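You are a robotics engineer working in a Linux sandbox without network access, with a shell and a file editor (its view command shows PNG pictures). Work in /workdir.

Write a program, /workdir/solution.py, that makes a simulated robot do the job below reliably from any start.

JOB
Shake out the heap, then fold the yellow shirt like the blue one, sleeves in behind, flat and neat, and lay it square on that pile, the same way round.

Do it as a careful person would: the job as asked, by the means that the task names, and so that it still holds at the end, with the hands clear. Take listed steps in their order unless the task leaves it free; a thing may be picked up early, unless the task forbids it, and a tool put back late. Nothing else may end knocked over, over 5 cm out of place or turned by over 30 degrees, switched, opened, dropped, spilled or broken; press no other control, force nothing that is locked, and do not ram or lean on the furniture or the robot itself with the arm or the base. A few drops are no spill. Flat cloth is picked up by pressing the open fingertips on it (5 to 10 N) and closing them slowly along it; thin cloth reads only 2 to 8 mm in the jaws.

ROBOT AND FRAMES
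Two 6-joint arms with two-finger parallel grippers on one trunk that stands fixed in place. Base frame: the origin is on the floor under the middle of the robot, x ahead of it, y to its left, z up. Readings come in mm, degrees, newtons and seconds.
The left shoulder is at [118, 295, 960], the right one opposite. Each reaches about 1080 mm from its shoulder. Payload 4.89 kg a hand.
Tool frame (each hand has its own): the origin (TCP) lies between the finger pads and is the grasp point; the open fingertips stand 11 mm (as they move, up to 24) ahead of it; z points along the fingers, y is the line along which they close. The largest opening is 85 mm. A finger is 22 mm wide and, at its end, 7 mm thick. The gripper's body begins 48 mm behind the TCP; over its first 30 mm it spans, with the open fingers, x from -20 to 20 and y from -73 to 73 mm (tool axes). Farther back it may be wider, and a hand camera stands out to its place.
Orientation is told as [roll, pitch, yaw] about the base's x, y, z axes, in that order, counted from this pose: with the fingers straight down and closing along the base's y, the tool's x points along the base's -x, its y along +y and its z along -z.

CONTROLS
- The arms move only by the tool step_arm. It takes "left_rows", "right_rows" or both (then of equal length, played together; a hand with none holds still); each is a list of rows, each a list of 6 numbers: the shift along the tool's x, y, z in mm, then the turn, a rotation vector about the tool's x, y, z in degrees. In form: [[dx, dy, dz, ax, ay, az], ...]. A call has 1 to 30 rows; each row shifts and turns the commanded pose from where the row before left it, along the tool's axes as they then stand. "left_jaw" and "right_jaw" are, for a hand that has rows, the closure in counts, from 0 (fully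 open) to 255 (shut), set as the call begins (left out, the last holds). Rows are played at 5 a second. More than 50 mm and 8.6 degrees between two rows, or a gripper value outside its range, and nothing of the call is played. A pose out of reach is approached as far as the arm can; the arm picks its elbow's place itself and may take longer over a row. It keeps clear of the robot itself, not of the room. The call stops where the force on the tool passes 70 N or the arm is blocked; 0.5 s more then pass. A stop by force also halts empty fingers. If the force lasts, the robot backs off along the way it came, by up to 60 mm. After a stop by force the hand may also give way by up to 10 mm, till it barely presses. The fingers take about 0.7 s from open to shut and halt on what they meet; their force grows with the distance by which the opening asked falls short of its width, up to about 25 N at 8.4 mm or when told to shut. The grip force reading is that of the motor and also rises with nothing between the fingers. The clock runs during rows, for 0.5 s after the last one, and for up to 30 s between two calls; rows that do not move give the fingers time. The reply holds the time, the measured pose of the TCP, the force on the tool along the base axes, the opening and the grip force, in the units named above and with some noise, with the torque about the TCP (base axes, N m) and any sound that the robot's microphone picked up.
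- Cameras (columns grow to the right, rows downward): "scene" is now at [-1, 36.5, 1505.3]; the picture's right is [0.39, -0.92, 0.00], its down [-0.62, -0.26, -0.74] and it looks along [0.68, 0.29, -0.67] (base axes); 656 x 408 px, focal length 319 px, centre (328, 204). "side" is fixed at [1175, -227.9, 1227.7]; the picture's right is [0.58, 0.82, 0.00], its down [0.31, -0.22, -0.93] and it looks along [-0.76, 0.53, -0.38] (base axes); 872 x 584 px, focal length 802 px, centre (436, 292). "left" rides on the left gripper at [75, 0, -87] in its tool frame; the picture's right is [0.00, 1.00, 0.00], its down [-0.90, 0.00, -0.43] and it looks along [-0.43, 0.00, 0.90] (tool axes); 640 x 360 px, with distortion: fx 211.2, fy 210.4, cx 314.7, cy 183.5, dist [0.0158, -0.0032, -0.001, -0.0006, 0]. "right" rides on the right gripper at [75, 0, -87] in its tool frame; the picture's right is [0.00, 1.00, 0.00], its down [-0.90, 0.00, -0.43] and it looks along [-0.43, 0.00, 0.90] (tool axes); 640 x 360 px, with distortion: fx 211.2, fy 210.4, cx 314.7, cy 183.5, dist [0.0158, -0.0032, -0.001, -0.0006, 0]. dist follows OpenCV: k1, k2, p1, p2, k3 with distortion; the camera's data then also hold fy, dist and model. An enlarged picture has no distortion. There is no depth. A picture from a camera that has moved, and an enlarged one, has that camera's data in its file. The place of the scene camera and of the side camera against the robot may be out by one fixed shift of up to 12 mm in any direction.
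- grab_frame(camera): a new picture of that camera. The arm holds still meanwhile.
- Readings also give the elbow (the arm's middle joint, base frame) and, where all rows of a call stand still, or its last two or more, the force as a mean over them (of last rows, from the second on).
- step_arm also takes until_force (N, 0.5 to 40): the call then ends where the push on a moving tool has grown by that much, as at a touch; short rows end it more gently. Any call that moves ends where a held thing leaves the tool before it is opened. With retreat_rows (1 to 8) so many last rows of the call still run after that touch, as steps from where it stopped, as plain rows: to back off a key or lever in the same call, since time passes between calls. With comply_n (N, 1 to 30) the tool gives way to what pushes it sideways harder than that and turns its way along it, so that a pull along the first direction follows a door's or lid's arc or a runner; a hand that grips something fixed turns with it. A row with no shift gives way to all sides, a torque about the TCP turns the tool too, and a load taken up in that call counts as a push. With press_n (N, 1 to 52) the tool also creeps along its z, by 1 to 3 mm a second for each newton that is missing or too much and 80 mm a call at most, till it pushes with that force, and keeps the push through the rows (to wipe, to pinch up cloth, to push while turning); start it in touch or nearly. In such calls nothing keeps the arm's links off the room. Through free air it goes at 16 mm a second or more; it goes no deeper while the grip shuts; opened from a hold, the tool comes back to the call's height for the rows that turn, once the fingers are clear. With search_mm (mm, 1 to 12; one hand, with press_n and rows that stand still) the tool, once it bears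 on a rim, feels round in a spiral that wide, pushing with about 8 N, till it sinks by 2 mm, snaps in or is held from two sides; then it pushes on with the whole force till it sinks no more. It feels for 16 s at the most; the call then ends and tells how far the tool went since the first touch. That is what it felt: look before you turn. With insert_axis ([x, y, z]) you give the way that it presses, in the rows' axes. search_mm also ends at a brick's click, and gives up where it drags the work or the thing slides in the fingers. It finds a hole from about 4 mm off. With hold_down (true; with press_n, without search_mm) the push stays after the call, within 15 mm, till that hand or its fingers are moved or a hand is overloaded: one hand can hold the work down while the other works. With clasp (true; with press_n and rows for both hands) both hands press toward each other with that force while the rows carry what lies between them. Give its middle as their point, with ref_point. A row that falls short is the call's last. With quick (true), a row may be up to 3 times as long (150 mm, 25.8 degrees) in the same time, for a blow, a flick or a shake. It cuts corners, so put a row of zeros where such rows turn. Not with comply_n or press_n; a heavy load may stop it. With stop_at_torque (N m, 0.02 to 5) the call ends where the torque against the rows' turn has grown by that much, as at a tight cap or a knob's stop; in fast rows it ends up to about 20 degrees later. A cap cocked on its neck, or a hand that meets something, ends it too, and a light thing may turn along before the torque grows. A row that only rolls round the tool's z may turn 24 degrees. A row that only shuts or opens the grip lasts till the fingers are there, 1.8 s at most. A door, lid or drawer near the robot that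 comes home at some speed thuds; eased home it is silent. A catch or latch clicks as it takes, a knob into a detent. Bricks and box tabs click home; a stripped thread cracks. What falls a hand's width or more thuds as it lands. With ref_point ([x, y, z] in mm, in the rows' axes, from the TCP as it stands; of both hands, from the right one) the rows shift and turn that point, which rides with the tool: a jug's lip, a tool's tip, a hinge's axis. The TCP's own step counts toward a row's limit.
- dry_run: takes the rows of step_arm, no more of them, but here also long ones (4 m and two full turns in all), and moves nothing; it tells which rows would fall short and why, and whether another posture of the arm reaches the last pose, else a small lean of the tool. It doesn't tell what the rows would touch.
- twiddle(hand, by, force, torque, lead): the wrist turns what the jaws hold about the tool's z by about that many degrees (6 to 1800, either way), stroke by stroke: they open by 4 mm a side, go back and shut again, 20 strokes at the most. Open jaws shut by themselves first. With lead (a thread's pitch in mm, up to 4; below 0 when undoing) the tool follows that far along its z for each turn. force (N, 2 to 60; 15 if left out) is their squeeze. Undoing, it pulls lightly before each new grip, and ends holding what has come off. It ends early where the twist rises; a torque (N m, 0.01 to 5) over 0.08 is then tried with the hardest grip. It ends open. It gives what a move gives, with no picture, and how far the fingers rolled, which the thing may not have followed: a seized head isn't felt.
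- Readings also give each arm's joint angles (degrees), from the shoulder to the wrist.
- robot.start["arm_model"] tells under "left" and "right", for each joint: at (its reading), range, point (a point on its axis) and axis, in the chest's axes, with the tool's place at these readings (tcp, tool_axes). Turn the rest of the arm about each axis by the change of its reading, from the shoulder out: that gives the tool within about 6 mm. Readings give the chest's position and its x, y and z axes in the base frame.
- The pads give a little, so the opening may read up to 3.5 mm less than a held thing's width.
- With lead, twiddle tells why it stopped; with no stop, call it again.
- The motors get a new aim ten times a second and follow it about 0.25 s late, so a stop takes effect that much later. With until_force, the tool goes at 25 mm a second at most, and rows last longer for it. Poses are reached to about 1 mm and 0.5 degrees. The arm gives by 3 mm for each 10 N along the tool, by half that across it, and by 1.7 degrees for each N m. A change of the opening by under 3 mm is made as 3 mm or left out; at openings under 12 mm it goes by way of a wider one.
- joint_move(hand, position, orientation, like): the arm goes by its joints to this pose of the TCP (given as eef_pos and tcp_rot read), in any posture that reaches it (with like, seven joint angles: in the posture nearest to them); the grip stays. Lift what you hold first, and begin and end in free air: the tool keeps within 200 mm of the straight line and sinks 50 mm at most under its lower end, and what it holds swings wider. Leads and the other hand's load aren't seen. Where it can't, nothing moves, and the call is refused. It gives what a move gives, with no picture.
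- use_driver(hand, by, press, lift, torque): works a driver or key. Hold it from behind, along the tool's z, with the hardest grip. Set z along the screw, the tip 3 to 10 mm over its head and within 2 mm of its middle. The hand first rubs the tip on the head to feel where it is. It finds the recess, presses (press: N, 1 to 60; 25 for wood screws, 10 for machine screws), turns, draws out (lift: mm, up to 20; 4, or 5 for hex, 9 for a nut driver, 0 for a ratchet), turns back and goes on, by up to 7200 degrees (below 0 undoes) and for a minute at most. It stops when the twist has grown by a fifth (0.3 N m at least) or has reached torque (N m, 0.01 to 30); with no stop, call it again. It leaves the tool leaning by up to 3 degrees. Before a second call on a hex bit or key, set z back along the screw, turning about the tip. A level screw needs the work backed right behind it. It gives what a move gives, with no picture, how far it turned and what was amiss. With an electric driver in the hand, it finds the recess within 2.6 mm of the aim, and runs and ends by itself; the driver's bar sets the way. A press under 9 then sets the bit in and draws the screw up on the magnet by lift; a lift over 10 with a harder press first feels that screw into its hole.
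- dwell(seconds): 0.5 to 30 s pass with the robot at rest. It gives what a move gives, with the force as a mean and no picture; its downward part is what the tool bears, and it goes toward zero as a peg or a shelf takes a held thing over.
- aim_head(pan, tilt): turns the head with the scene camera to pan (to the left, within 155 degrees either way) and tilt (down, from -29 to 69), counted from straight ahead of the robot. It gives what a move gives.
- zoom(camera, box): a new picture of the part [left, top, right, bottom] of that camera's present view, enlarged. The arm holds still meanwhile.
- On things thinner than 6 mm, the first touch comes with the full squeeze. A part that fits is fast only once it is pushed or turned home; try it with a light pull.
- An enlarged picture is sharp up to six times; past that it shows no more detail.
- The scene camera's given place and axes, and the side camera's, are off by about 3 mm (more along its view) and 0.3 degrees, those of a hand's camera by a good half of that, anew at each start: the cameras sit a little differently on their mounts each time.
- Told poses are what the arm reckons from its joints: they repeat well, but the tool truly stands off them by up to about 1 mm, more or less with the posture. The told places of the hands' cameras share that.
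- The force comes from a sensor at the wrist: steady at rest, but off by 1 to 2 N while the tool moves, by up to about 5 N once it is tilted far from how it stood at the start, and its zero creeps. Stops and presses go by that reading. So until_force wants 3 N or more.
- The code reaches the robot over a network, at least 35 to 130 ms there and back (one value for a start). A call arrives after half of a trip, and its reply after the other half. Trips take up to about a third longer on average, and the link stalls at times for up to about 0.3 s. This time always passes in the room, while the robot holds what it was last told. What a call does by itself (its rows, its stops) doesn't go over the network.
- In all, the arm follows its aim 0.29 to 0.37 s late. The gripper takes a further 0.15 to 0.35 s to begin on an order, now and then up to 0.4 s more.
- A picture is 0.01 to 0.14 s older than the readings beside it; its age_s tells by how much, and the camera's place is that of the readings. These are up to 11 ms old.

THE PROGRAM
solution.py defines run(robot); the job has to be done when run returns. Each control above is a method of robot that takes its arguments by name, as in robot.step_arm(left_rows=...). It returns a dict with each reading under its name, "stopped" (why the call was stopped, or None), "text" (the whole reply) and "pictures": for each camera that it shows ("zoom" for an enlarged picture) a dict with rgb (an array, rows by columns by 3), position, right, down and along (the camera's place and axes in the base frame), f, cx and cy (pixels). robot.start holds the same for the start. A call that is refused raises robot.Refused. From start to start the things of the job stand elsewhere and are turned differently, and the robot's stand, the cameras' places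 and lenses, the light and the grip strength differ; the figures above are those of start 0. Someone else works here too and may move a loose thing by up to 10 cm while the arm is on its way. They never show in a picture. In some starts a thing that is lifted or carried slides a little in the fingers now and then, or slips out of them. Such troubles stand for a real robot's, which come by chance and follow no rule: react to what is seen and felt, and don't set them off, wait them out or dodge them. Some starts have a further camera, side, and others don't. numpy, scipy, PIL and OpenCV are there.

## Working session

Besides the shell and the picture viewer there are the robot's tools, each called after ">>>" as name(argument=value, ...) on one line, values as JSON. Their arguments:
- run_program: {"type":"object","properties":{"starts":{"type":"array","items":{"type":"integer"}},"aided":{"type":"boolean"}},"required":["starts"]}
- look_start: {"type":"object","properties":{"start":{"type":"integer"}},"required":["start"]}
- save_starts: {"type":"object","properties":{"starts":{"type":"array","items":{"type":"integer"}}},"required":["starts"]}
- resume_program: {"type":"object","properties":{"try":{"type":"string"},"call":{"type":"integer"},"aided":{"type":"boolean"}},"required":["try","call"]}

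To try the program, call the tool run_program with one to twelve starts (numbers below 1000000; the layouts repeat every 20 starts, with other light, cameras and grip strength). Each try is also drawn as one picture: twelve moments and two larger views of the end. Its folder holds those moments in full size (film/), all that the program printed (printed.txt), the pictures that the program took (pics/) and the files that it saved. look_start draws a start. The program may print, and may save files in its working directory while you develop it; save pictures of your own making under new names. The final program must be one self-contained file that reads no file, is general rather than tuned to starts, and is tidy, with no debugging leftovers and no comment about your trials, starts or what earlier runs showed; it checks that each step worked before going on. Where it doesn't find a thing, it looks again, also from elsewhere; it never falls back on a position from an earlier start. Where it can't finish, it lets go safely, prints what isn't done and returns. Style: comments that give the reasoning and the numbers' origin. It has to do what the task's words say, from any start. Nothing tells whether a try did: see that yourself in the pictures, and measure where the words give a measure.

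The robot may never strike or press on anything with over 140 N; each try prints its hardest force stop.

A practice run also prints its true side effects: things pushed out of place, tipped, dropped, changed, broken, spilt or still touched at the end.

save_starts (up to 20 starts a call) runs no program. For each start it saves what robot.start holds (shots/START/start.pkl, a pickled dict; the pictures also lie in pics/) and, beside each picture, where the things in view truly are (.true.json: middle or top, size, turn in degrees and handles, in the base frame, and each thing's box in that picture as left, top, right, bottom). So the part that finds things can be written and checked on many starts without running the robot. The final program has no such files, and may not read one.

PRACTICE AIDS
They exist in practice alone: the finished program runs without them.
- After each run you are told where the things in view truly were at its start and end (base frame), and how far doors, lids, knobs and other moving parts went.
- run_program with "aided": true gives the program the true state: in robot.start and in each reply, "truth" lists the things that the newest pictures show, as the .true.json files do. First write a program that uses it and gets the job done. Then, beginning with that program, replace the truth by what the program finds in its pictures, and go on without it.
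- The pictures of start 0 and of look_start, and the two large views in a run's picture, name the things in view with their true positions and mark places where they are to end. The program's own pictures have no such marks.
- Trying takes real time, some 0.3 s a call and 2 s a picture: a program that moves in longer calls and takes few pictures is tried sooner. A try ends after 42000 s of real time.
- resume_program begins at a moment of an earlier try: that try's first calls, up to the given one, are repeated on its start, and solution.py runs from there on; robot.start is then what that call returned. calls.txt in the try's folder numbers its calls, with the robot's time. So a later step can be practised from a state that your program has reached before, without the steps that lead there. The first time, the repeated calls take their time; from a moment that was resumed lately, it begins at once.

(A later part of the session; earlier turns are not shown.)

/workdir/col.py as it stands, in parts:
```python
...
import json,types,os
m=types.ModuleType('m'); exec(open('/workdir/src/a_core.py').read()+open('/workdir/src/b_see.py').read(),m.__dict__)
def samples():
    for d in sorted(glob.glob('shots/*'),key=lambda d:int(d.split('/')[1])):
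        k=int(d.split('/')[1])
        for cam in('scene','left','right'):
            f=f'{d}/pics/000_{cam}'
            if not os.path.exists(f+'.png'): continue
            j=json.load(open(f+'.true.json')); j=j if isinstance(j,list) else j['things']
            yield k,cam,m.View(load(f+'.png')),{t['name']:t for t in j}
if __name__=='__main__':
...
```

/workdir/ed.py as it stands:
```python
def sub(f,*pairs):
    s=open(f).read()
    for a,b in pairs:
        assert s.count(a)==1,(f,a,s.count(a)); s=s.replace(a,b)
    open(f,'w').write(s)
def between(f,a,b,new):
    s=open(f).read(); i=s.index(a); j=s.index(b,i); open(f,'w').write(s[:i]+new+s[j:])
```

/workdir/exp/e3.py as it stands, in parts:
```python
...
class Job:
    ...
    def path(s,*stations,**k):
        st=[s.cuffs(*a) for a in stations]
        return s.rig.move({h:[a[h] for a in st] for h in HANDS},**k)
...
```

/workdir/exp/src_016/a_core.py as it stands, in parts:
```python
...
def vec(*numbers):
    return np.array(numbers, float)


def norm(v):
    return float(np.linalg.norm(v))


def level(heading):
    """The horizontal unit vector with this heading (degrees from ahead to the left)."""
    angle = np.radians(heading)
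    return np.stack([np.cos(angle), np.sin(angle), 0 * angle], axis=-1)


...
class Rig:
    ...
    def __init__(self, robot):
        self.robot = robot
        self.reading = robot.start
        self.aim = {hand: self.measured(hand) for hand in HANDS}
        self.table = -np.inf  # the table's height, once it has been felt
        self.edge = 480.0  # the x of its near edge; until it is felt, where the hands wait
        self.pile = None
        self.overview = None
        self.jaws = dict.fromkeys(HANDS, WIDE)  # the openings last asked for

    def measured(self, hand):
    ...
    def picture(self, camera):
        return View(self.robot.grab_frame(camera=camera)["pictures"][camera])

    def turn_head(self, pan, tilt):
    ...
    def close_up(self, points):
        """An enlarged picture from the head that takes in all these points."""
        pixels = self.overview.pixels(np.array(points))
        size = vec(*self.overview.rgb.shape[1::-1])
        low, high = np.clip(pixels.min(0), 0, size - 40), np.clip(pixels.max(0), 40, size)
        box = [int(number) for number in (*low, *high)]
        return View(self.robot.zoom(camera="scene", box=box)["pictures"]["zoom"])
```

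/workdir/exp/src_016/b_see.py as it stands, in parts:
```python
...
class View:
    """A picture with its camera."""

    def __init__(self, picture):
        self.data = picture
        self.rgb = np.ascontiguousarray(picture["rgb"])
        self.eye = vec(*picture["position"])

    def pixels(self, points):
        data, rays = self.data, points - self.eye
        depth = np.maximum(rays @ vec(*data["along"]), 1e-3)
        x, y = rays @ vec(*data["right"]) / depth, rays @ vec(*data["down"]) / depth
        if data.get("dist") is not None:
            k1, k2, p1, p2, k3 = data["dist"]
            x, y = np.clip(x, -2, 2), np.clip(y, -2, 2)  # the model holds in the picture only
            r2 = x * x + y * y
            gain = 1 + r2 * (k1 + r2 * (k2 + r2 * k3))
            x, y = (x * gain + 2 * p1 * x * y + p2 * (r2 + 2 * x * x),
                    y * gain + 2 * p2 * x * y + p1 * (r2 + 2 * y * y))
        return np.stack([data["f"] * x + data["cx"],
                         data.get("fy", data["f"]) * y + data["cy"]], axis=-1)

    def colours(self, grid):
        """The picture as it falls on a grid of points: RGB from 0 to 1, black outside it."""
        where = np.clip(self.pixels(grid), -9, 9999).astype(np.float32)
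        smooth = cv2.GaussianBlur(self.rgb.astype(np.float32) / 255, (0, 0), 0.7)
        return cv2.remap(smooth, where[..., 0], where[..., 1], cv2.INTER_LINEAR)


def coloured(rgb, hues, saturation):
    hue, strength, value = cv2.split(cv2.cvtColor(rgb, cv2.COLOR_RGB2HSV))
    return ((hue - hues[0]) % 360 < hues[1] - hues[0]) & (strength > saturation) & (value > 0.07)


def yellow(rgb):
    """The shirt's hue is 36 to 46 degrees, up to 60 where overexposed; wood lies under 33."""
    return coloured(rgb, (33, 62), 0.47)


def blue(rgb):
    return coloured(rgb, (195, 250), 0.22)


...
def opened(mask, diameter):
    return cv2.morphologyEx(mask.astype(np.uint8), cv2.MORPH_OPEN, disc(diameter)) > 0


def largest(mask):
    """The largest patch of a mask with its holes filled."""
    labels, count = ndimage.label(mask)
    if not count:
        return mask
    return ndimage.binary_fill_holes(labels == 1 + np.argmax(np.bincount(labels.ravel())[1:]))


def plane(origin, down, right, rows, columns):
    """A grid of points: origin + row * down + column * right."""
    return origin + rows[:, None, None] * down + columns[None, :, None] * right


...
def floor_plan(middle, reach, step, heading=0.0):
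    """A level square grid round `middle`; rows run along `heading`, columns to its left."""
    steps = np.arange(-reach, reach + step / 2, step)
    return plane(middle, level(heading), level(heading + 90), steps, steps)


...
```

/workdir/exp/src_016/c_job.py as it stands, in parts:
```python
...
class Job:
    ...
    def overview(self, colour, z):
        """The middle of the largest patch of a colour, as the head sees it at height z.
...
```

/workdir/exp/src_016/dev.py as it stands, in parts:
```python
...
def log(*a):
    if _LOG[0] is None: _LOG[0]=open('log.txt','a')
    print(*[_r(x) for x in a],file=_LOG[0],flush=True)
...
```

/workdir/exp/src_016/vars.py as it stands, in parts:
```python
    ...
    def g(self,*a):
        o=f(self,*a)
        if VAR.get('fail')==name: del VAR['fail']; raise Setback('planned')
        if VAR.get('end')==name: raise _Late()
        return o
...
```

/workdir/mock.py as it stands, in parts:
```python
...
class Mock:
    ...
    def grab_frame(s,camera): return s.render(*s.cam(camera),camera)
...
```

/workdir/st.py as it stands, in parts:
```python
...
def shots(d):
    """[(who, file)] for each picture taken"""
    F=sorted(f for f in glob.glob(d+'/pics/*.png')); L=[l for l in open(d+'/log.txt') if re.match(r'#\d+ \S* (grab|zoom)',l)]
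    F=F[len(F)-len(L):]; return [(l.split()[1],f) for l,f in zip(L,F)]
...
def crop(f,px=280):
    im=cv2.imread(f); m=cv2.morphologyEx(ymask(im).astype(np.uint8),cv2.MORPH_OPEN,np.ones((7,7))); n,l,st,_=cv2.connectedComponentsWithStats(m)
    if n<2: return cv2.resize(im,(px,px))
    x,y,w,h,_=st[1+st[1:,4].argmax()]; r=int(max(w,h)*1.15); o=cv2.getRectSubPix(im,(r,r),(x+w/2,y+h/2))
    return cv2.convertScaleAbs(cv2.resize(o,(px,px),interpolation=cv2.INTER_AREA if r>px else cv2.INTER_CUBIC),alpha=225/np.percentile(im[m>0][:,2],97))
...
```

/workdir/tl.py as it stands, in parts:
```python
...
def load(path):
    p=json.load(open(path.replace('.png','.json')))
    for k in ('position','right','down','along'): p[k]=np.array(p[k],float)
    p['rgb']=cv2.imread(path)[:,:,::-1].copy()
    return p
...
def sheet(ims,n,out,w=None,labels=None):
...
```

```bash
cd /workdir && export OMP_NUM_THREADS=1; cat > /tmp/c2.py <<'E'
import sys; sys.path.insert(0,'/workdir')
from col import *
np.set_printoptions(precision=2,suppress=True,linewidth=170)
for k in(40,43,58):
    o={}
    for w,f in shots(f'runs/017_start{k}'):
        v=m.View(load(f)); c=v.colours(m.plane(m.vec(0,0,730),m.level(0),m.level(90),np.arange(540,900,8.),np.arange(-200,650,8.))); 
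        y=m.yellow(c); ok=(c.sum(2)>.3)&~y&~m.blue(c)
        if ok.sum()>500:
            t=np.median(c[ok],axis=0); o.setdefault(f.split('_')[-1][:-4],[]).append([t[0]/t[1],t[2]/t[1],t[1]])
    for cam in o: print(k,cam); print(np.array(o[cam]).T[:,:22])
ims=[cv2.resize(cv2.imread(f'shots/{k}/pics/000_{c}.png'),(480,280)) for k,c in((256,'left'),(252,'scene'),(252,'right'),(241,'scene'),(21,'left'),(42,'right'))]
sheet(ims,3,'v/a.png')
E
python3 /tmp/c2.py
```

```text
40 scene
[[0.91 0.91 0.91 0.91]
 [0.86 0.86 0.86 0.86]
 [0.41 0.4  0.4  0.4 ]]
40 left
[[0.92 0.9  0.91 0.92 0.91 0.92 0.92 0.92 0.93]
 [0.85 0.86 0.86 0.86 0.86 0.86 0.86 0.86 0.87]
 [0.4  0.35 0.37 0.33 0.37 0.4  0.35 0.42 0.45]]
40 right
[[0.91 0.91 0.91 0.9  0.91 0.93 0.91 0.91 0.91]
 [0.88 0.88 0.88 0.88 0.88 0.87 0.88 0.88 0.88]
 [0.46 0.4  0.45 0.42 0.38 0.41 0.42 0.41 0.44]]
40 zoom
[[0.91 0.91 0.91 0.91 0.91 0.91 0.91 0.91 0.91 0.91 0.91 0.9  0.92 0.91 0.91 0.92 0.92 0.91 0.91 0.92 0.92 0.91]
 [0.87 0.87 0.88 0.86 0.87 0.87 0.87 0.88 0.87 0.87 0.88 0.87 0.88 0.88 0.87 0.89 0.88 0.9  0.87 0.88 0.88 0.87]
 [0.42 0.42 0.43 0.45 0.43 0.44 0.38 0.38 0.41 0.36 0.34 0.42 0.37 0.37 0.42 0.39 0.4  0.38 0.43 0.44 0.44 0.43]]
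43 scene
[[1.01 1.01 1.01 1.01]
 [0.79 0.79 0.79 0.79]
 [0.37 0.39 0.38 0.39]]
43 left
[[0.94 0.93 0.94 0.94 0.93 0.94 0.93 0.93 0.96]
 [0.81 0.82 0.82 0.83 0.82 0.82 0.82 0.82 0.84]
 [0.35 0.32 0.34 0.35 0.31 0.34 0.36 0.38 0.4 ]]
43 right
[[0.96 0.96 0.96 0.96 0.96 0.97 0.96 0.96 0.96]
 [0.8  0.8  0.8  0.8  0.8  0.82 0.8  0.8  0.8 ]
 [0.41 0.43 0.47 0.4  0.42 0.38 0.43 0.45 0.42]]
43 zoom
[[1.01 1.01 1.   1.01 1.01 1.01 1.   1.01 1.02 0.99 1.   1.01 0.99 1.01 1.   1.01 1.   1.02 1.01 1.01 1.01 1.02]
 [0.81 0.81 0.8  0.79 0.79 0.8  0.82 0.79 0.8  0.81 0.79 0.8  0.81 0.79 0.82 0.8  0.82 0.79 0.81 0.81 0.79 0.82]
 [0.39 0.37 0.42 0.43 0.41 0.38 0.35 0.4  0.36 0.32 0.4  0.36 0.33 0.39 0.34 0.39 0.35 0.43 0.39 0.39 0.42 0.36]]
58 scene
[[0.94 0.94 0.94 0.94]
 [0.81 0.82 0.82 0.82]
 [0.45 0.46 0.46 0.46]]
58 left
[[0.93 0.93 0.92 0.92 0.93 0.92 0.92 0.93 0.93 0.92 0.94]
 [0.82 0.83 0.82 0.82 0.82 0.82 0.82 0.83 0.83 0.82 0.84]
 [0.39 0.32 0.31 0.3  0.29 0.28 0.3  0.32 0.33 0.37 0.39]]
58 right
[[0.86 0.86 0.86 0.86 0.86 0.87 0.86 0.86 0.87]
 [0.85 0.85 0.85 0.84 0.85 0.86 0.85 0.85 0.85]
 [0.5  0.5  0.56 0.46 0.52 0.51 0.56 0.53 0.55]]
58 zoom
[[0.94 0.94 0.94 0.94 0.94 0.95 0.95 0.94 0.95 0.94 0.95 0.94 0.94 0.95 0.94 0.93 0.94 0.94 0.94 0.94 0.94 0.94]
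 [0.83 0.83 0.82 0.82 0.82 0.82 0.82 0.82 0.82 0.82 0.81 0.82 0.82 0.82 0.82 0.82 0.82 0.83 0.81 0.83 0.81 0.83]
 [0.38 0.38 0.41 0.42 0.4  0.36 0.34 0.38 0.35 0.31 0.38 0.32 0.38 0.35 0.31 0.38 0.35 0.32 0.38 0.34 0.38 0.32]]
```

View /workdir/v/a.png

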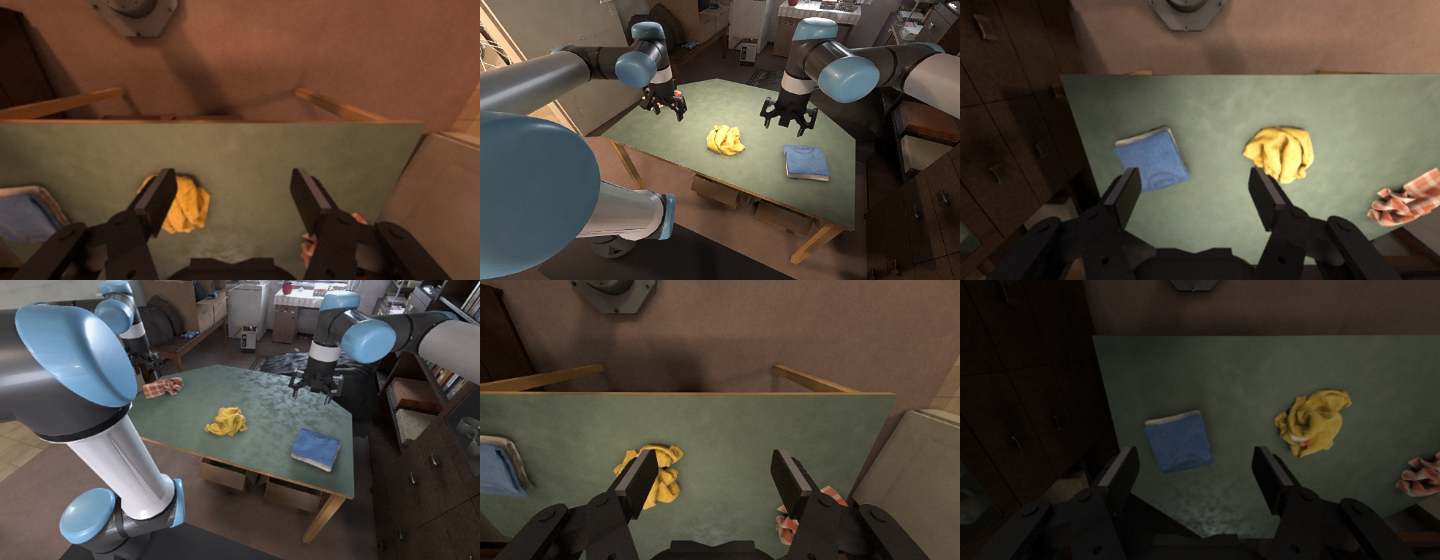

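```bash
cd /workdir && export OMP_NUM_THREADS=1; head -12 src/b_see.py; python3 - <<'E'
from ed import *
sub('src/b_see.py',
('''    """A picture with its camera."""

    def __init__(self, picture):
        self.data = picture
        self.rgb = np.ascontiguousarray(picture["rgb"])
        self.eye = vec(*picture["position"])
''','''    """A picture with its camera, cleared of the colour cast. Where that isn't known yet,
    the picture has to show the table, whose dull green top serves as a grey card."""

    TABLE_TINT = vec(.94, 1, .84)

    def __init__(self, picture, cast=None):
        self.data, self.eye = picture, vec(*picture["position"])
        self.rgb = cv2.GaussianBlur(np.array(picture["rgb"], np.float32) / 255, (0, 0), 0.7)
        if cast is None:
            # The middle of the arms' common reach, at a table's usual height.
            top = self.colours(floor_plan(vec(750, 150, 750), 220, 8))
            top = top[top.sum(2) > .5 * np.percentile(top.sum(2), 70)]
            cast = np.median(top / (top[:, 1:2] + 1e-3), axis=0) / self.TABLE_TINT
        self.cast = cast
        self.rgb /= cast
'''),
('''RGB from 0 to 1, black outside it."""''','''RGB, black outside it."""'''),
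('''        smooth = cv2.GaussianBlur(self.rgb.astype(np.float32) / 255, (0, 0), 0.7)
        return cv2.remap(smooth, where''','''        return cv2.remap(self.rgb, where'''))
sub('src/a_core.py',
('''        return View(self.robot.grab_frame(camera=camera)["pictures"][camera])
''','''        view = View(self.robot.grab_frame(camera=camera)["pictures"][camera], self.casts.get(camera))
        self.casts[camera] = view.cast
        return view
'''),
('''box=box)["pictures"]["zoom"])''','''box=box)["pictures"]["zoom"], self.overview.cast)'''),
('''        self.overview = None
''','''        self.overview = None
        self.casts = {}  # each camera's colour cast
'''))
E
sed -i "s/yield k,cam,m.View(load(f+'.png')),/v=m.View(load(f+'.png'))\n            if np.isfinite(v.cast).all(): yield k,cam,v,/" col.py; python3 col.py 2>&1 | grep -v -i warn
```

```text
# ---------------------------------------------------------------- seeing

class View:
    """A picture with its camera."""

    def __init__(self, picture):
        self.data = picture
        self.rgb = np.ascontiguousarray(picture["rgb"])
        self.eye = vec(*picture["position"])

    def pixels(self, points):
        data, rays = self.data, points - self.eye
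y 250
[[21.6  33.94 39.45  0.31  0.38  0.69  0.08  0.11  0.54]
 [23.7  39.29 40.68  0.34  0.59  0.72  0.12  0.57  0.67]
 [37.56 40.78 42.41  0.58  0.68  0.76  0.43  0.8   0.9 ]
 [39.64 44.87 51.25  0.64  0.7   0.81  0.59  0.97  1.02]
 [41.8  64.9  69.55  0.68  0.73  0.84  0.75  1.02  1.08]]
  lo [(210, 'left'), (218, 'left'), (210, 'scene')] hi [(209, 'right'), (252, 'right'), (252, 'scene')]
  lo [(252, 'scene'), (210, 'left'), (218, 'left')] hi [(2, 'scene'), (210, 'right'), (210, 'scene')]
  lo [(218, 'left'), (210, 'left'), (42, 'right')] hi [(252, 'left'), (12, 'right'), (217, 'right')]
b 232
[[193.55 207.57 208.85   0.15   0.26   0.35   0.21   0.27   0.29]
 [204.99 212.03 213.6    0.19   0.31   0.37   0.27   0.37   0.4 ]
 [212.97 215.22 216.94   0.31   0.36   0.4    0.36   0.46   0.51]
 [214.84 217.87 220.84   0.36   0.4    0.44   0.47   0.58   0.64]
 [216.71 219.82 223.17   0.39   0.43   0.46   0.56   0.65   0.71]]
  lo [(220, 'left'), (215, 'right'), (220, 'scene')] hi [(224, 'left'), (246, 'left'), (58, 'left')]
  lo [(217, 'left'), (238, 'left'), (58, 'left')] hi [(8, 'right'), (28, 'right'), (42, 'right')]
  lo [(42, 'right'), (39, 'scene'), (1, 'scene')] hi [(252, 'scene'), (3, 'right'), (0, 'right')]
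t 310
[[71.02 71.02 71.02  0.09  0.09  0.09  0.24  0.24  0.24]
 [75.88 75.88 75.88  0.15  0.15  0.15  0.32  0.32  0.32]
 [80.65 80.65 80.65  0.17  0.17  0.17  0.41  0.41  0.41]
 [86.69 86.69 86.69  0.2   0.2   0.2   0.52  0.52  0.52]
 [97.25 97.25 97.25  0.23  0.23  0.23  0.68  0.68  0.68]]
  lo [(257, 'left'), (241, 'left'), (2, 'left')] hi [(5, 'right'), (36, 'left'), (220, 'left')]
  lo [(58, 'left'), (243, 'left'), (18, 'left')] hi [(5, 'scene'), (15, 'scene'), (215, 'right')]
  lo [(42, 'right'), (248, 'scene'), (203, 'scene')] hi [(252, 'right'), (231, 'right'), (252, 'scene')]
```

```bash
cd /workdir && export OMP_NUM_THREADS=1; python3 - <<'E'
from ed import *
sub('src/b_see.py',
('''def coloured(rgb, hues, saturation):''','''def coloured(rgb, hues, saturation, brightness=.07):'''),
('''    return ((hue - hues[0]) % 360 < hues[1] - hues[0]) & (strength > saturation) & (value > 0.07)''',
'''    return (((hue - hues[0]) % 360 < hues[1] - hues[0]) & (strength > saturation)
            & (value > brightness))'''),
('''    """The shirt's hue is 36 to 46 degrees, up to 60 where overexposed; wood lies under 33."""
    return coloured(rgb, (33, 62), 0.47)''','''    """The shirt's hue is 36 to 46 degrees and wood's under 33. Where the shirt is
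    overexposed, its hue rises to 70 and it pales."""
    return coloured(rgb, (33, 62), .47) | coloured(rgb, (42, 74), .29, .86)'''),
('''(195, 250), 0.22)''','''(195, 250), .2)'''))
E
cat > /tmp/c3.py <<'E'
import sys; sys.path.insert(0,'/workdir')
from col import *
np.set_printoptions(precision=2,suppress=True,linewidth=170)
E=[]
for d in sorted(glob.glob('runs/01[57]_start*')):
    first={}; allc={}
    for w,f in shots(d):
        cam=f.split('_')[-1][:-4]
        if cam=='zoom': continue
        if cam not in first: first[cam]=m.View(load(f)).cast
        if 'look_down' in w or cam=='scene':
            v=m.View(load(f),first[cam]); c=v.colours(m.floor_plan(m.vec(720,100,730),200,8)); ok=(c.sum(2)>.5)&(np.linalg.norm(c/(c[...,1:2]+1e-3)-v.TABLE_TINT,axis=2)<.15)
            if ok.sum()>300: allc.setdefault(cam,[]).append(np.median(c[ok]/c[ok][:,1:2],axis=0)/v.TABLE_TINT)
    for cam in allc: E.append((abs(np.median(allc[cam],axis=0)-1).max(),d,cam))
print(sorted(E)[-3:])
ims=[]
for k,c in((256,'left'),(252,'scene'),(252,'right'),(241,'scene'),(53,'scene'),(42,'right'),(209,'right'),(256,'scene'),(248,'scene')):
    v=m.View(load(f'shots/{k}/pics/000_{c}.png')); im=np.clip(v.rgb[...,::-1]*255,0,255).astype(np.uint8).copy()
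    for f,col in((m.yellow,(255,0,255)),(m.blue,(0,0,255))): cv2.drawContours(im,cv2.findContours(m.opened(f(v.rgb),3).astype(np.uint8),1,1)[0],-1,col,1)
    ims.append(cv2.resize(im,(560,330)))
sheet(ims,3,'v/a.png')
E
python3 /tmp/c3.py
```

```text
[(np.float64(0.013325825650641221), 'runs/017_start40', 'left'), (np.float64(0.015599382775170367), 'runs/015_start22', 'scene'), (np.float64(0.01591184291433778), 'runs/017_start44', 'left')]
```

View /workdir/v/a.png

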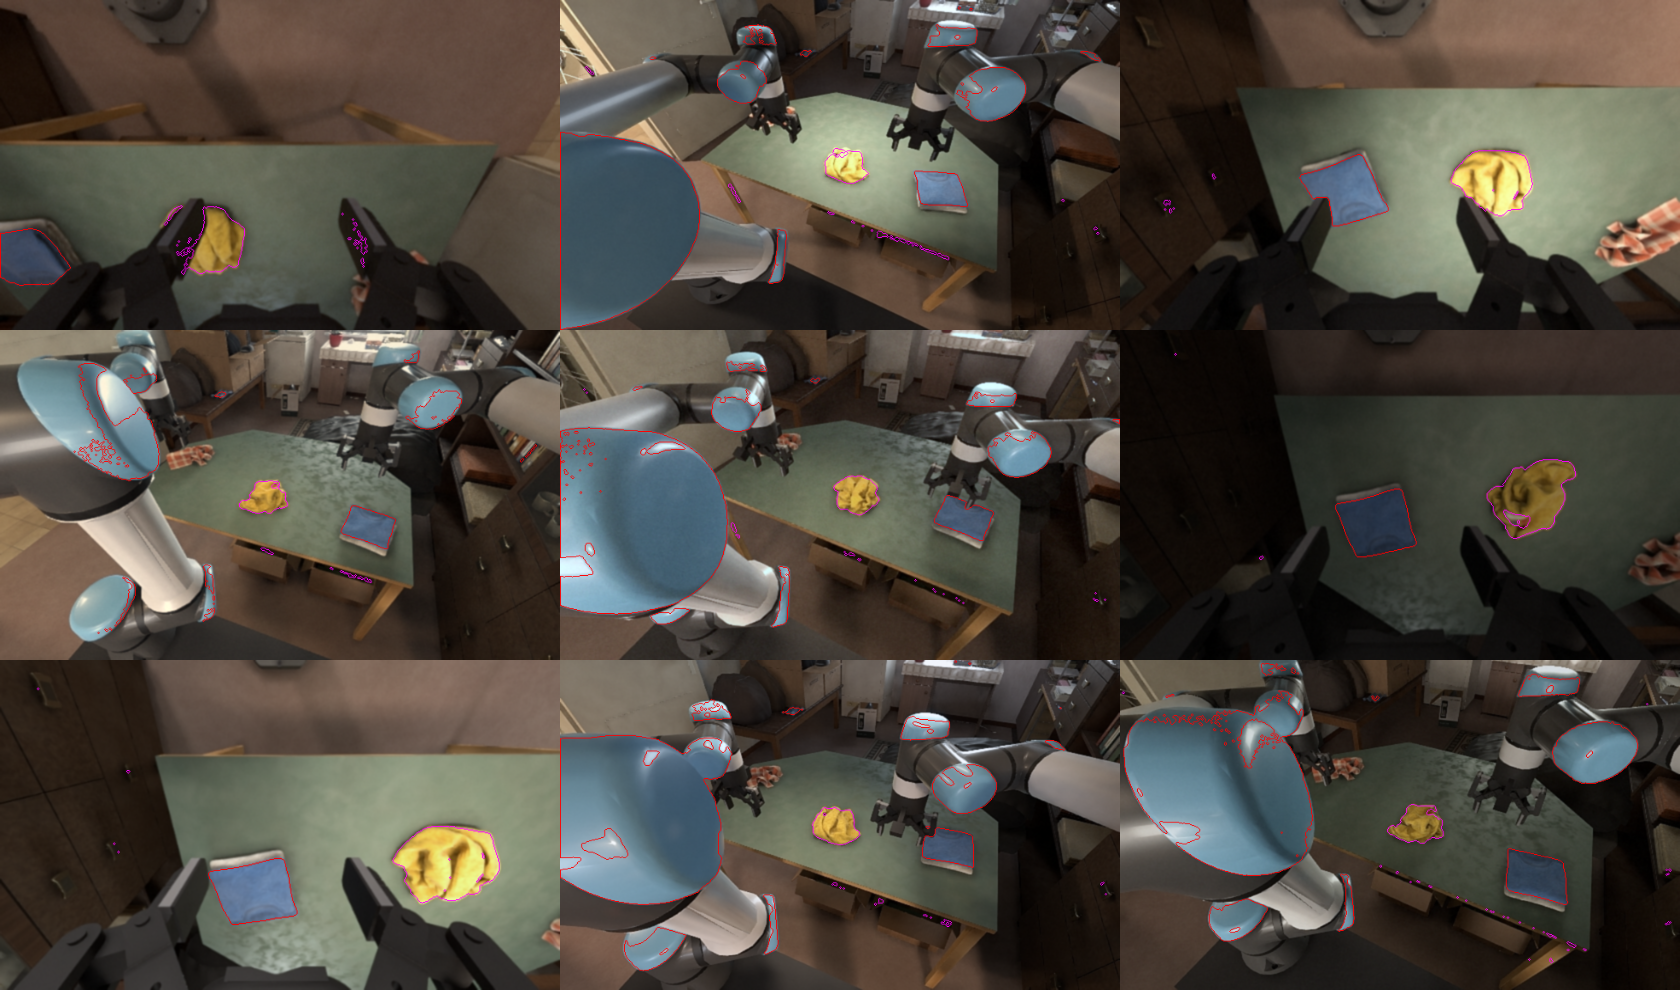

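```bash
cd /workdir && export OMP_NUM_THREADS=1; cat > /tmp/c4.py <<'E'
import sys; sys.path.insert(0,'/workdir')
from col import *
o=[]; ims=[]
for d in sorted(glob.glob('runs/01[57]_start*')):
    S=shots(d)
    for w,f in S:
        if 'take_lowest' in w or 'shake' in w:
            v=m.View(load(f),np.ones(3)); y=m.largest(m.opened(m.yellow(v.rgb),5))
            if y.sum()>500: o.append((round(float(np.percentile(v.rgb[y].max(1),5)),2),f[5:]))
    f=[f for w,f in S if 'fold_second_side' in w and 'zoom' not in f]; g=[f for w,f in S if 'find_fold_line' in w and 'zoom' not in f]
    if f: ims+=[lab(top(g[-1],560,230),d[-2:]),lab(top(f[-1],560,230,hd=90),d[-2:])]
print(sorted(o)[:6]); sheet(ims,8,'v/a.png')
E
python3 /tmp/c4.py
```

```text
[(0.09, '017_start42/pics/049_right.png'), (0.09, '017_start58/pics/049_right.png'), (0.1, '015_start37/pics/046_right.png'), (0.11, '015_start37/pics/037_left.png'), (0.11, '015_start39/pics/038_left.png'), (0.12, '015_start22/pics/047_right.png')]
```

View /workdir/v/a.png

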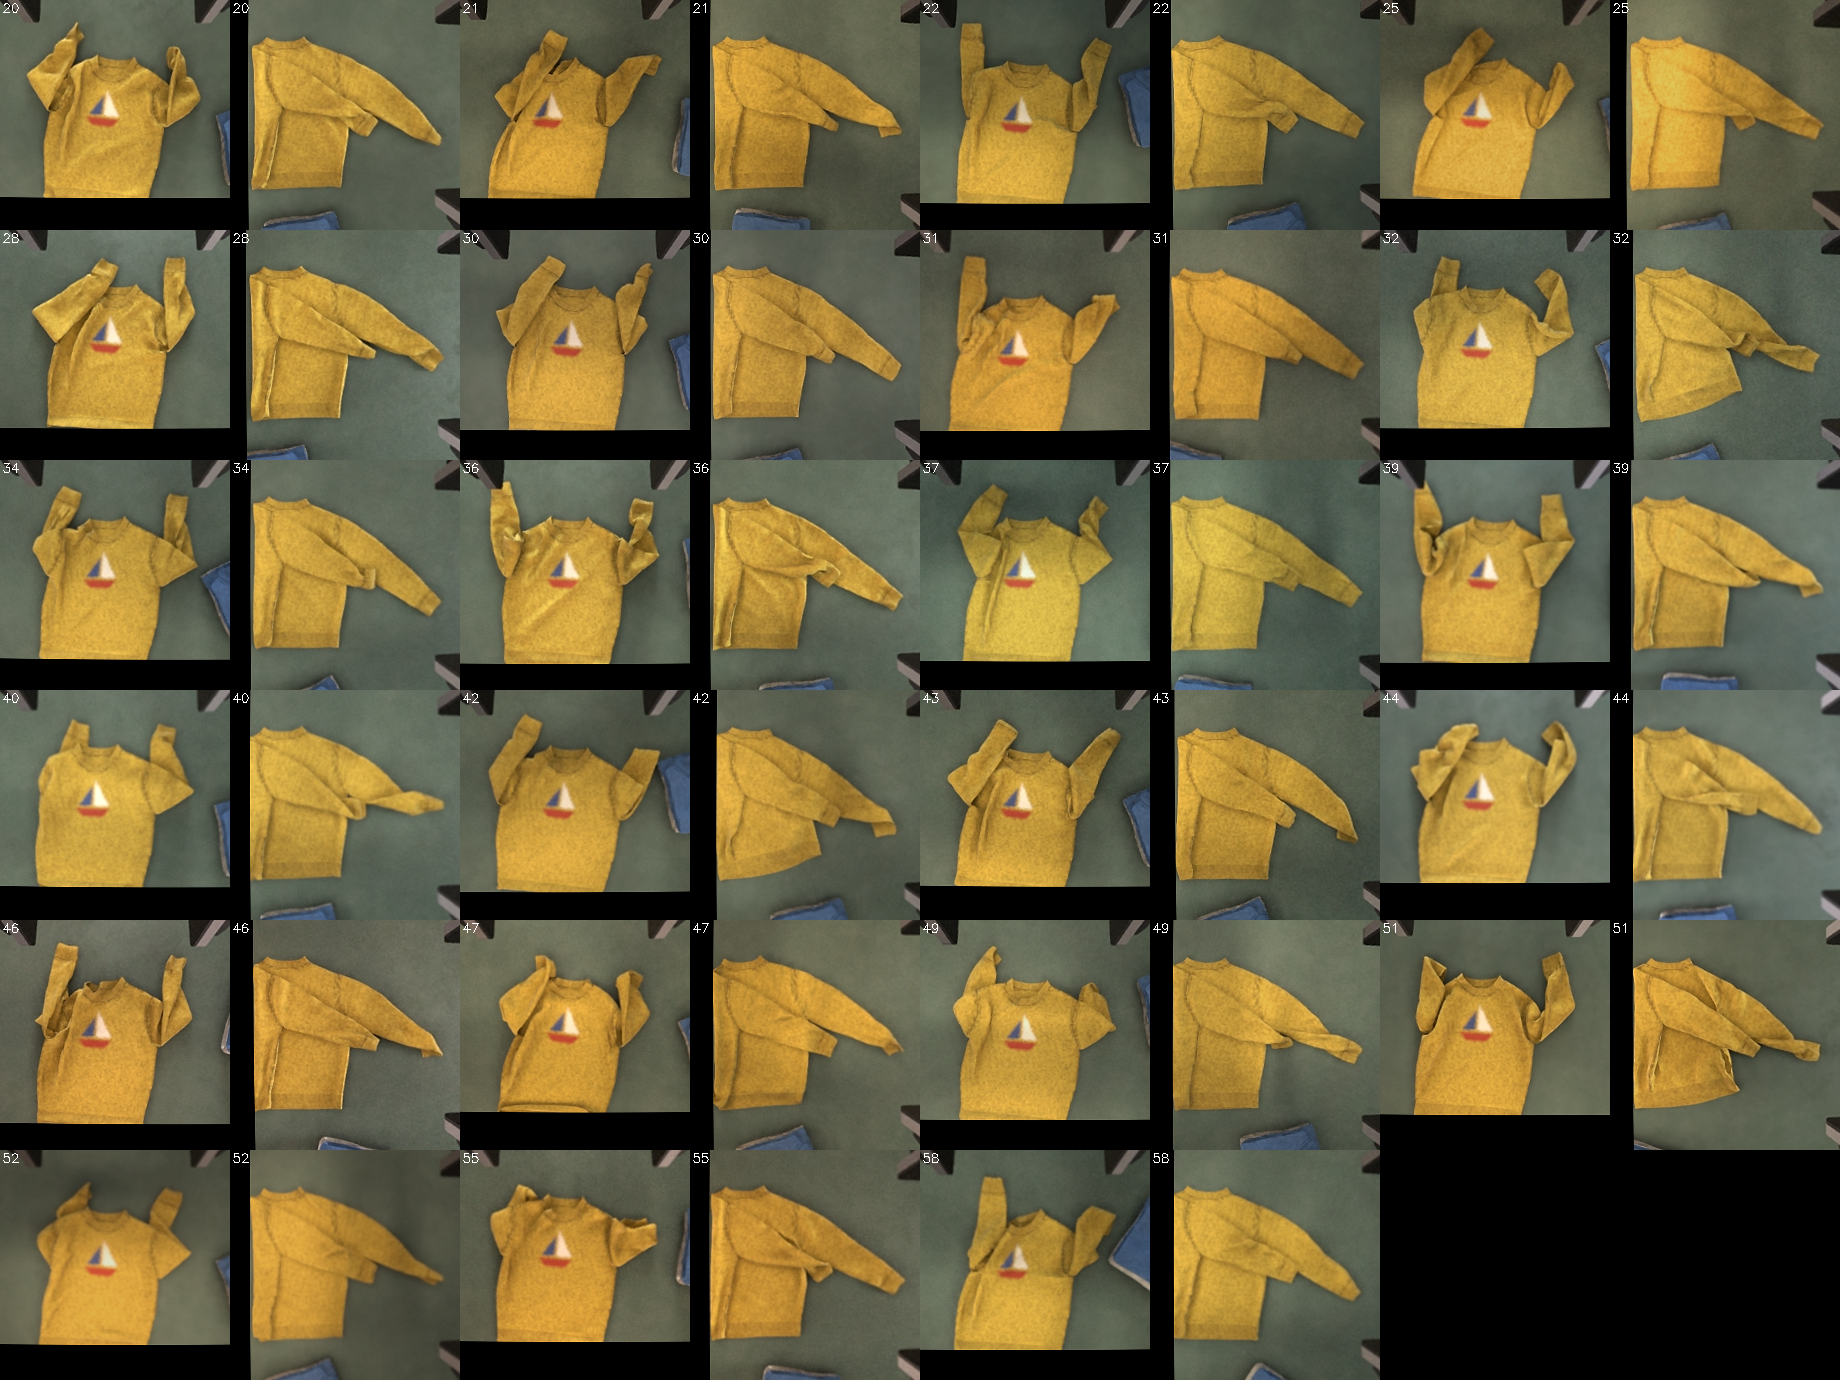

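```bash
cd /workdir && sed -i 's/coloured(rgb, (42, 74), .29, .86)/coloured(rgb, (42, 73), .23, .88)/' src/b_see.py; cat > /tmp/c5.py <<'E'
import glob,re
for d in sorted(glob.glob('/workdir/runs/01[57]_start*')):
    W={'l':[],'r':[]}; P=[]
    for l in open(d+'/log.txt'):
        if 'fold_first_side' in l and l.startswith('#') and ' step' in l and ('press_n' in l or 'carry' in l):
            for h,w in re.findall(r'\| ([lr]) .*? w([\d.]+)',l): W[h].append(w+('p' if 'press_n' in l else ''))
        if l.startswith('pull'): P.append(':'.join(l.split()[1:]))
    print(d[-2:],'R',' '.join(W['r']),'| L',' '.join(W['l']),'|',' '.join(P))
E
python3 /tmp/c5.py; grep 'fold_first_side' runs/017_start42/log.txt | grep step | sed 's/attempt>fold>fold_first_side//' | cut -c1-220
```

```text
20 R 4.0p 3.6 3.6 3.6 3.2 | L 3.6p 3.6 3.6 3.6 3.2 | 12:0.75 20:1.85
21 R 3.6p 3.6 3.6 3.6 3.2 | L 4.0p 3.6 3.6 3.6 3.6 | 12:0.75 20:2.35
22 R 3.9p 3.5 3.5 3.5 3.5 3.5 | L 4.3p 3.9 3.9 3.9 3.9 3.5 | 12:1.2 20:0.75 28:2.3
25 R 4.0p 3.6 3.6 3.6 | L 3.6p 3.6 3.6 3.2 | 12:1.45
28 R 4.5p 3.6 3.6 3.6 3.6 | L 3.6p 2.7 2.7 2.7 2.7 | 12:0.5 20:1.3
30 R 3.1p 3.1 3.1 3.1 2.7 | L 3.1p 2.7 2.7 2.7 2.7 | 12:0.75 20:2.25
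31 R 4.1p 3.6 3.6 3.6 3.6 | L 3.6p 3.6 3.6 3.6 3.2 | 12:1.05 20:1.75
32 R 2.4p 2.0 2.0 2.0 2.0 | L 2.7p 2.7 2.7 2.7 2.7 | 12:0.55 20:1.85
34 R 4.5p 3.5 3.5 3.5 3.5 | L 3.8p 3.5 3.5 3.5 3.5 | 12:0.95 20:2.7
36 R 4.0p 3.2 3.2 3.2 3.2 | L 3.2p 2.8 2.8 2.8 2.8 | 12:1.2 20:2.0
37 R 3.6p 3.6 3.6 3.2 | L 4.1p 3.6 3.6 3.6 | 12:1.35
39 R 3.6p 3.2 3.2 3.2 2.8 | L 4.0p 3.6 3.6 3.6 3.2 | 12:1.05 20:2.5
40 R 3.6p 3.1 3.1 3.1 3.1 | L 3.6p 3.1 3.1 3.1 3.1 | 12:1.1 20:2.8
42 R 2.7p 2.4 2.4 2.4 2.4 | L 3.7p 3.7 3.7 3.7 3.1 | 12:0.95 20:1.95
43 R 4.3p 4.0 4.0 4.0 3.6 | L 2.6p 2.6 2.6 2.6 2.3 | 12:0.7 20:1.5
44 R 3.6p 3.6 3.6 3.1 | L 4.0p 3.6 3.6 3.6 | 12:1.5
46 R 3.6p 3.6 3.6 3.2 | L 3.6p 3.6 3.6 3.2 | 12:1.85
47 R 3.6p 3.3 3.3 3.3 3.3 3.3 | L 4.3p 4.0 4.0 4.0 4.0 3.6 | 12:0.1 20:1.2 28:2.85
49 R 3.2p 3.2 3.2 3.2 3.2 | L 4.1p 3.6 3.6 3.6 3.6 | 12:1.25 20:2.25
51 R 2.9p 2.3 2.3 2.3 2.3 | L 4.0p 3.6 3.6 3.6 3.6 | 12:1.2 20:1.4
52 R 2.8p 2.4 2.4 2.4 | L 2.8p 2.8 2.8 2.8 | 12:1.55
53 R  | L  | 
55 R 3.6p 3.6 3.6 3.6 3.2 | L 3.6p 3.2 3.2 3.2 2.9 | 12:1.2 20:2.25
58 R 2.4p 4.1p 4.1 4.1 4.1 4.1 | L 4.1p 3.5 3.5 4.1 3.5 | 12:1.1 20:1.75
#66 >pinch>go step 5 {'quick': True, 'left_jaw': 165, 'right_jaw': 165} t=112.9 real=3411 | l [823, 202, 778] [0, 0, -6] F[0.3, 0.1, -0.1] w30.3 | r [522, 233, 779] [0, 0, -6] F[0.1, -0.4, 0.1] w30.3 
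#67 >pinch step 2 {} t=114.0 real=3431 | l [823, 202, 756] [0, 0, -6] F[-0.2, -0.3, 3.3] w30.3 | r [522, 232, 757] [0, 0, -6] F[-0.2, -0.7, 4.1] w30.3 
#68 >pinch step 2 {'press_n': 7, 'left_jaw': 255, 'right_jaw': 255} t=119.8 real=3730 | l [823, 202, 756] [0, 0, -6] F[0.7, 0.5, 6.1] w3.7 | r [522, 233, 757] [0, 0, -6] F[1.2, -1.1, 5.9] w2.7 
#69 >carry step 18 {'quick': True} t=125.0 real=3962 | l [821, 359, 1284] [-30, 0, 90] F[-0.4, -0.5, -1.1] w3.7 | r [820, 63, 1281] [-45, -4, 94] F[-0.1, -1.7, 0.4] w2.4 
#70 >g>tauten>carry step 4 {} t=127.3 real=4070 | l [823, 368, 1286] [-30, 0, 90] F[-0.2, -1.3, -1.2] w3.7 | r [818, 53, 1281] [-45, 0, 90] F[-0.1, -0.6, 0.4] w2.4 
#71 >g>tauten>carry step 3 {} t=128.7 real=4152 | l [823, 372, 1286] [-30, 0, 90] F[-0.3, -2.2, -1.0] w3.7 | r [819, 49, 1281] [-45, 0, 90] F[0.0, 0.5, 0.5] w2.4 
#73 >carry step 16 {'quick': True} t=133.0 real=4397 | l [516, 450, 762] [-44, 0, 90] F[0.1, -1.7, -0.8] w3.1 | r [518, 128, 759] [-44, 0, 90] F[0.7, -0.3, 1.1] w2.4 
#74 >let_go>grip step 2 {'left_jaw': 183, 'right_jaw': 183} t=134.5 real=4457 | l [516, 450, 761] [-44, 0, 90] F[-0.6, -0.1, -1.1] w24.5 | r [518, 127, 760] [-44, 0, 90] F[1.2, -2.3, 2.5] w23.5 
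#75 >let_go step 4 {} t=136.0 real=4477 | l [483, 450, 826] [-29, 0, 90] F[-0.2, 0.0, -0.8] w24.5 | r [479, 127, 819] [-44, 0, 90] F[0.3, -1.5, 0.6] w23.5 
```

```bash
cd /workdir && export OMP_NUM_THREADS=1; cat > /tmp/c6.py <<'E'
import sys; sys.path.insert(0,'/workdir')
from col import *
ims=[]
for d in('015_start32','017_start42','017_start51','017_start40','017_start44','017_start52'):
    S=shots('runs/'+d)
    ims+=[lab(crop([f for w,f in S if key in w and 'zoom' in f and 'glance' not in w][-1],420),d[-2:]) for key in('fold_first_side','fold_second_side')]
sheet(ims,4,'v/a.png')
E
python3 /tmp/c6.py
```

```text
(no output)
```

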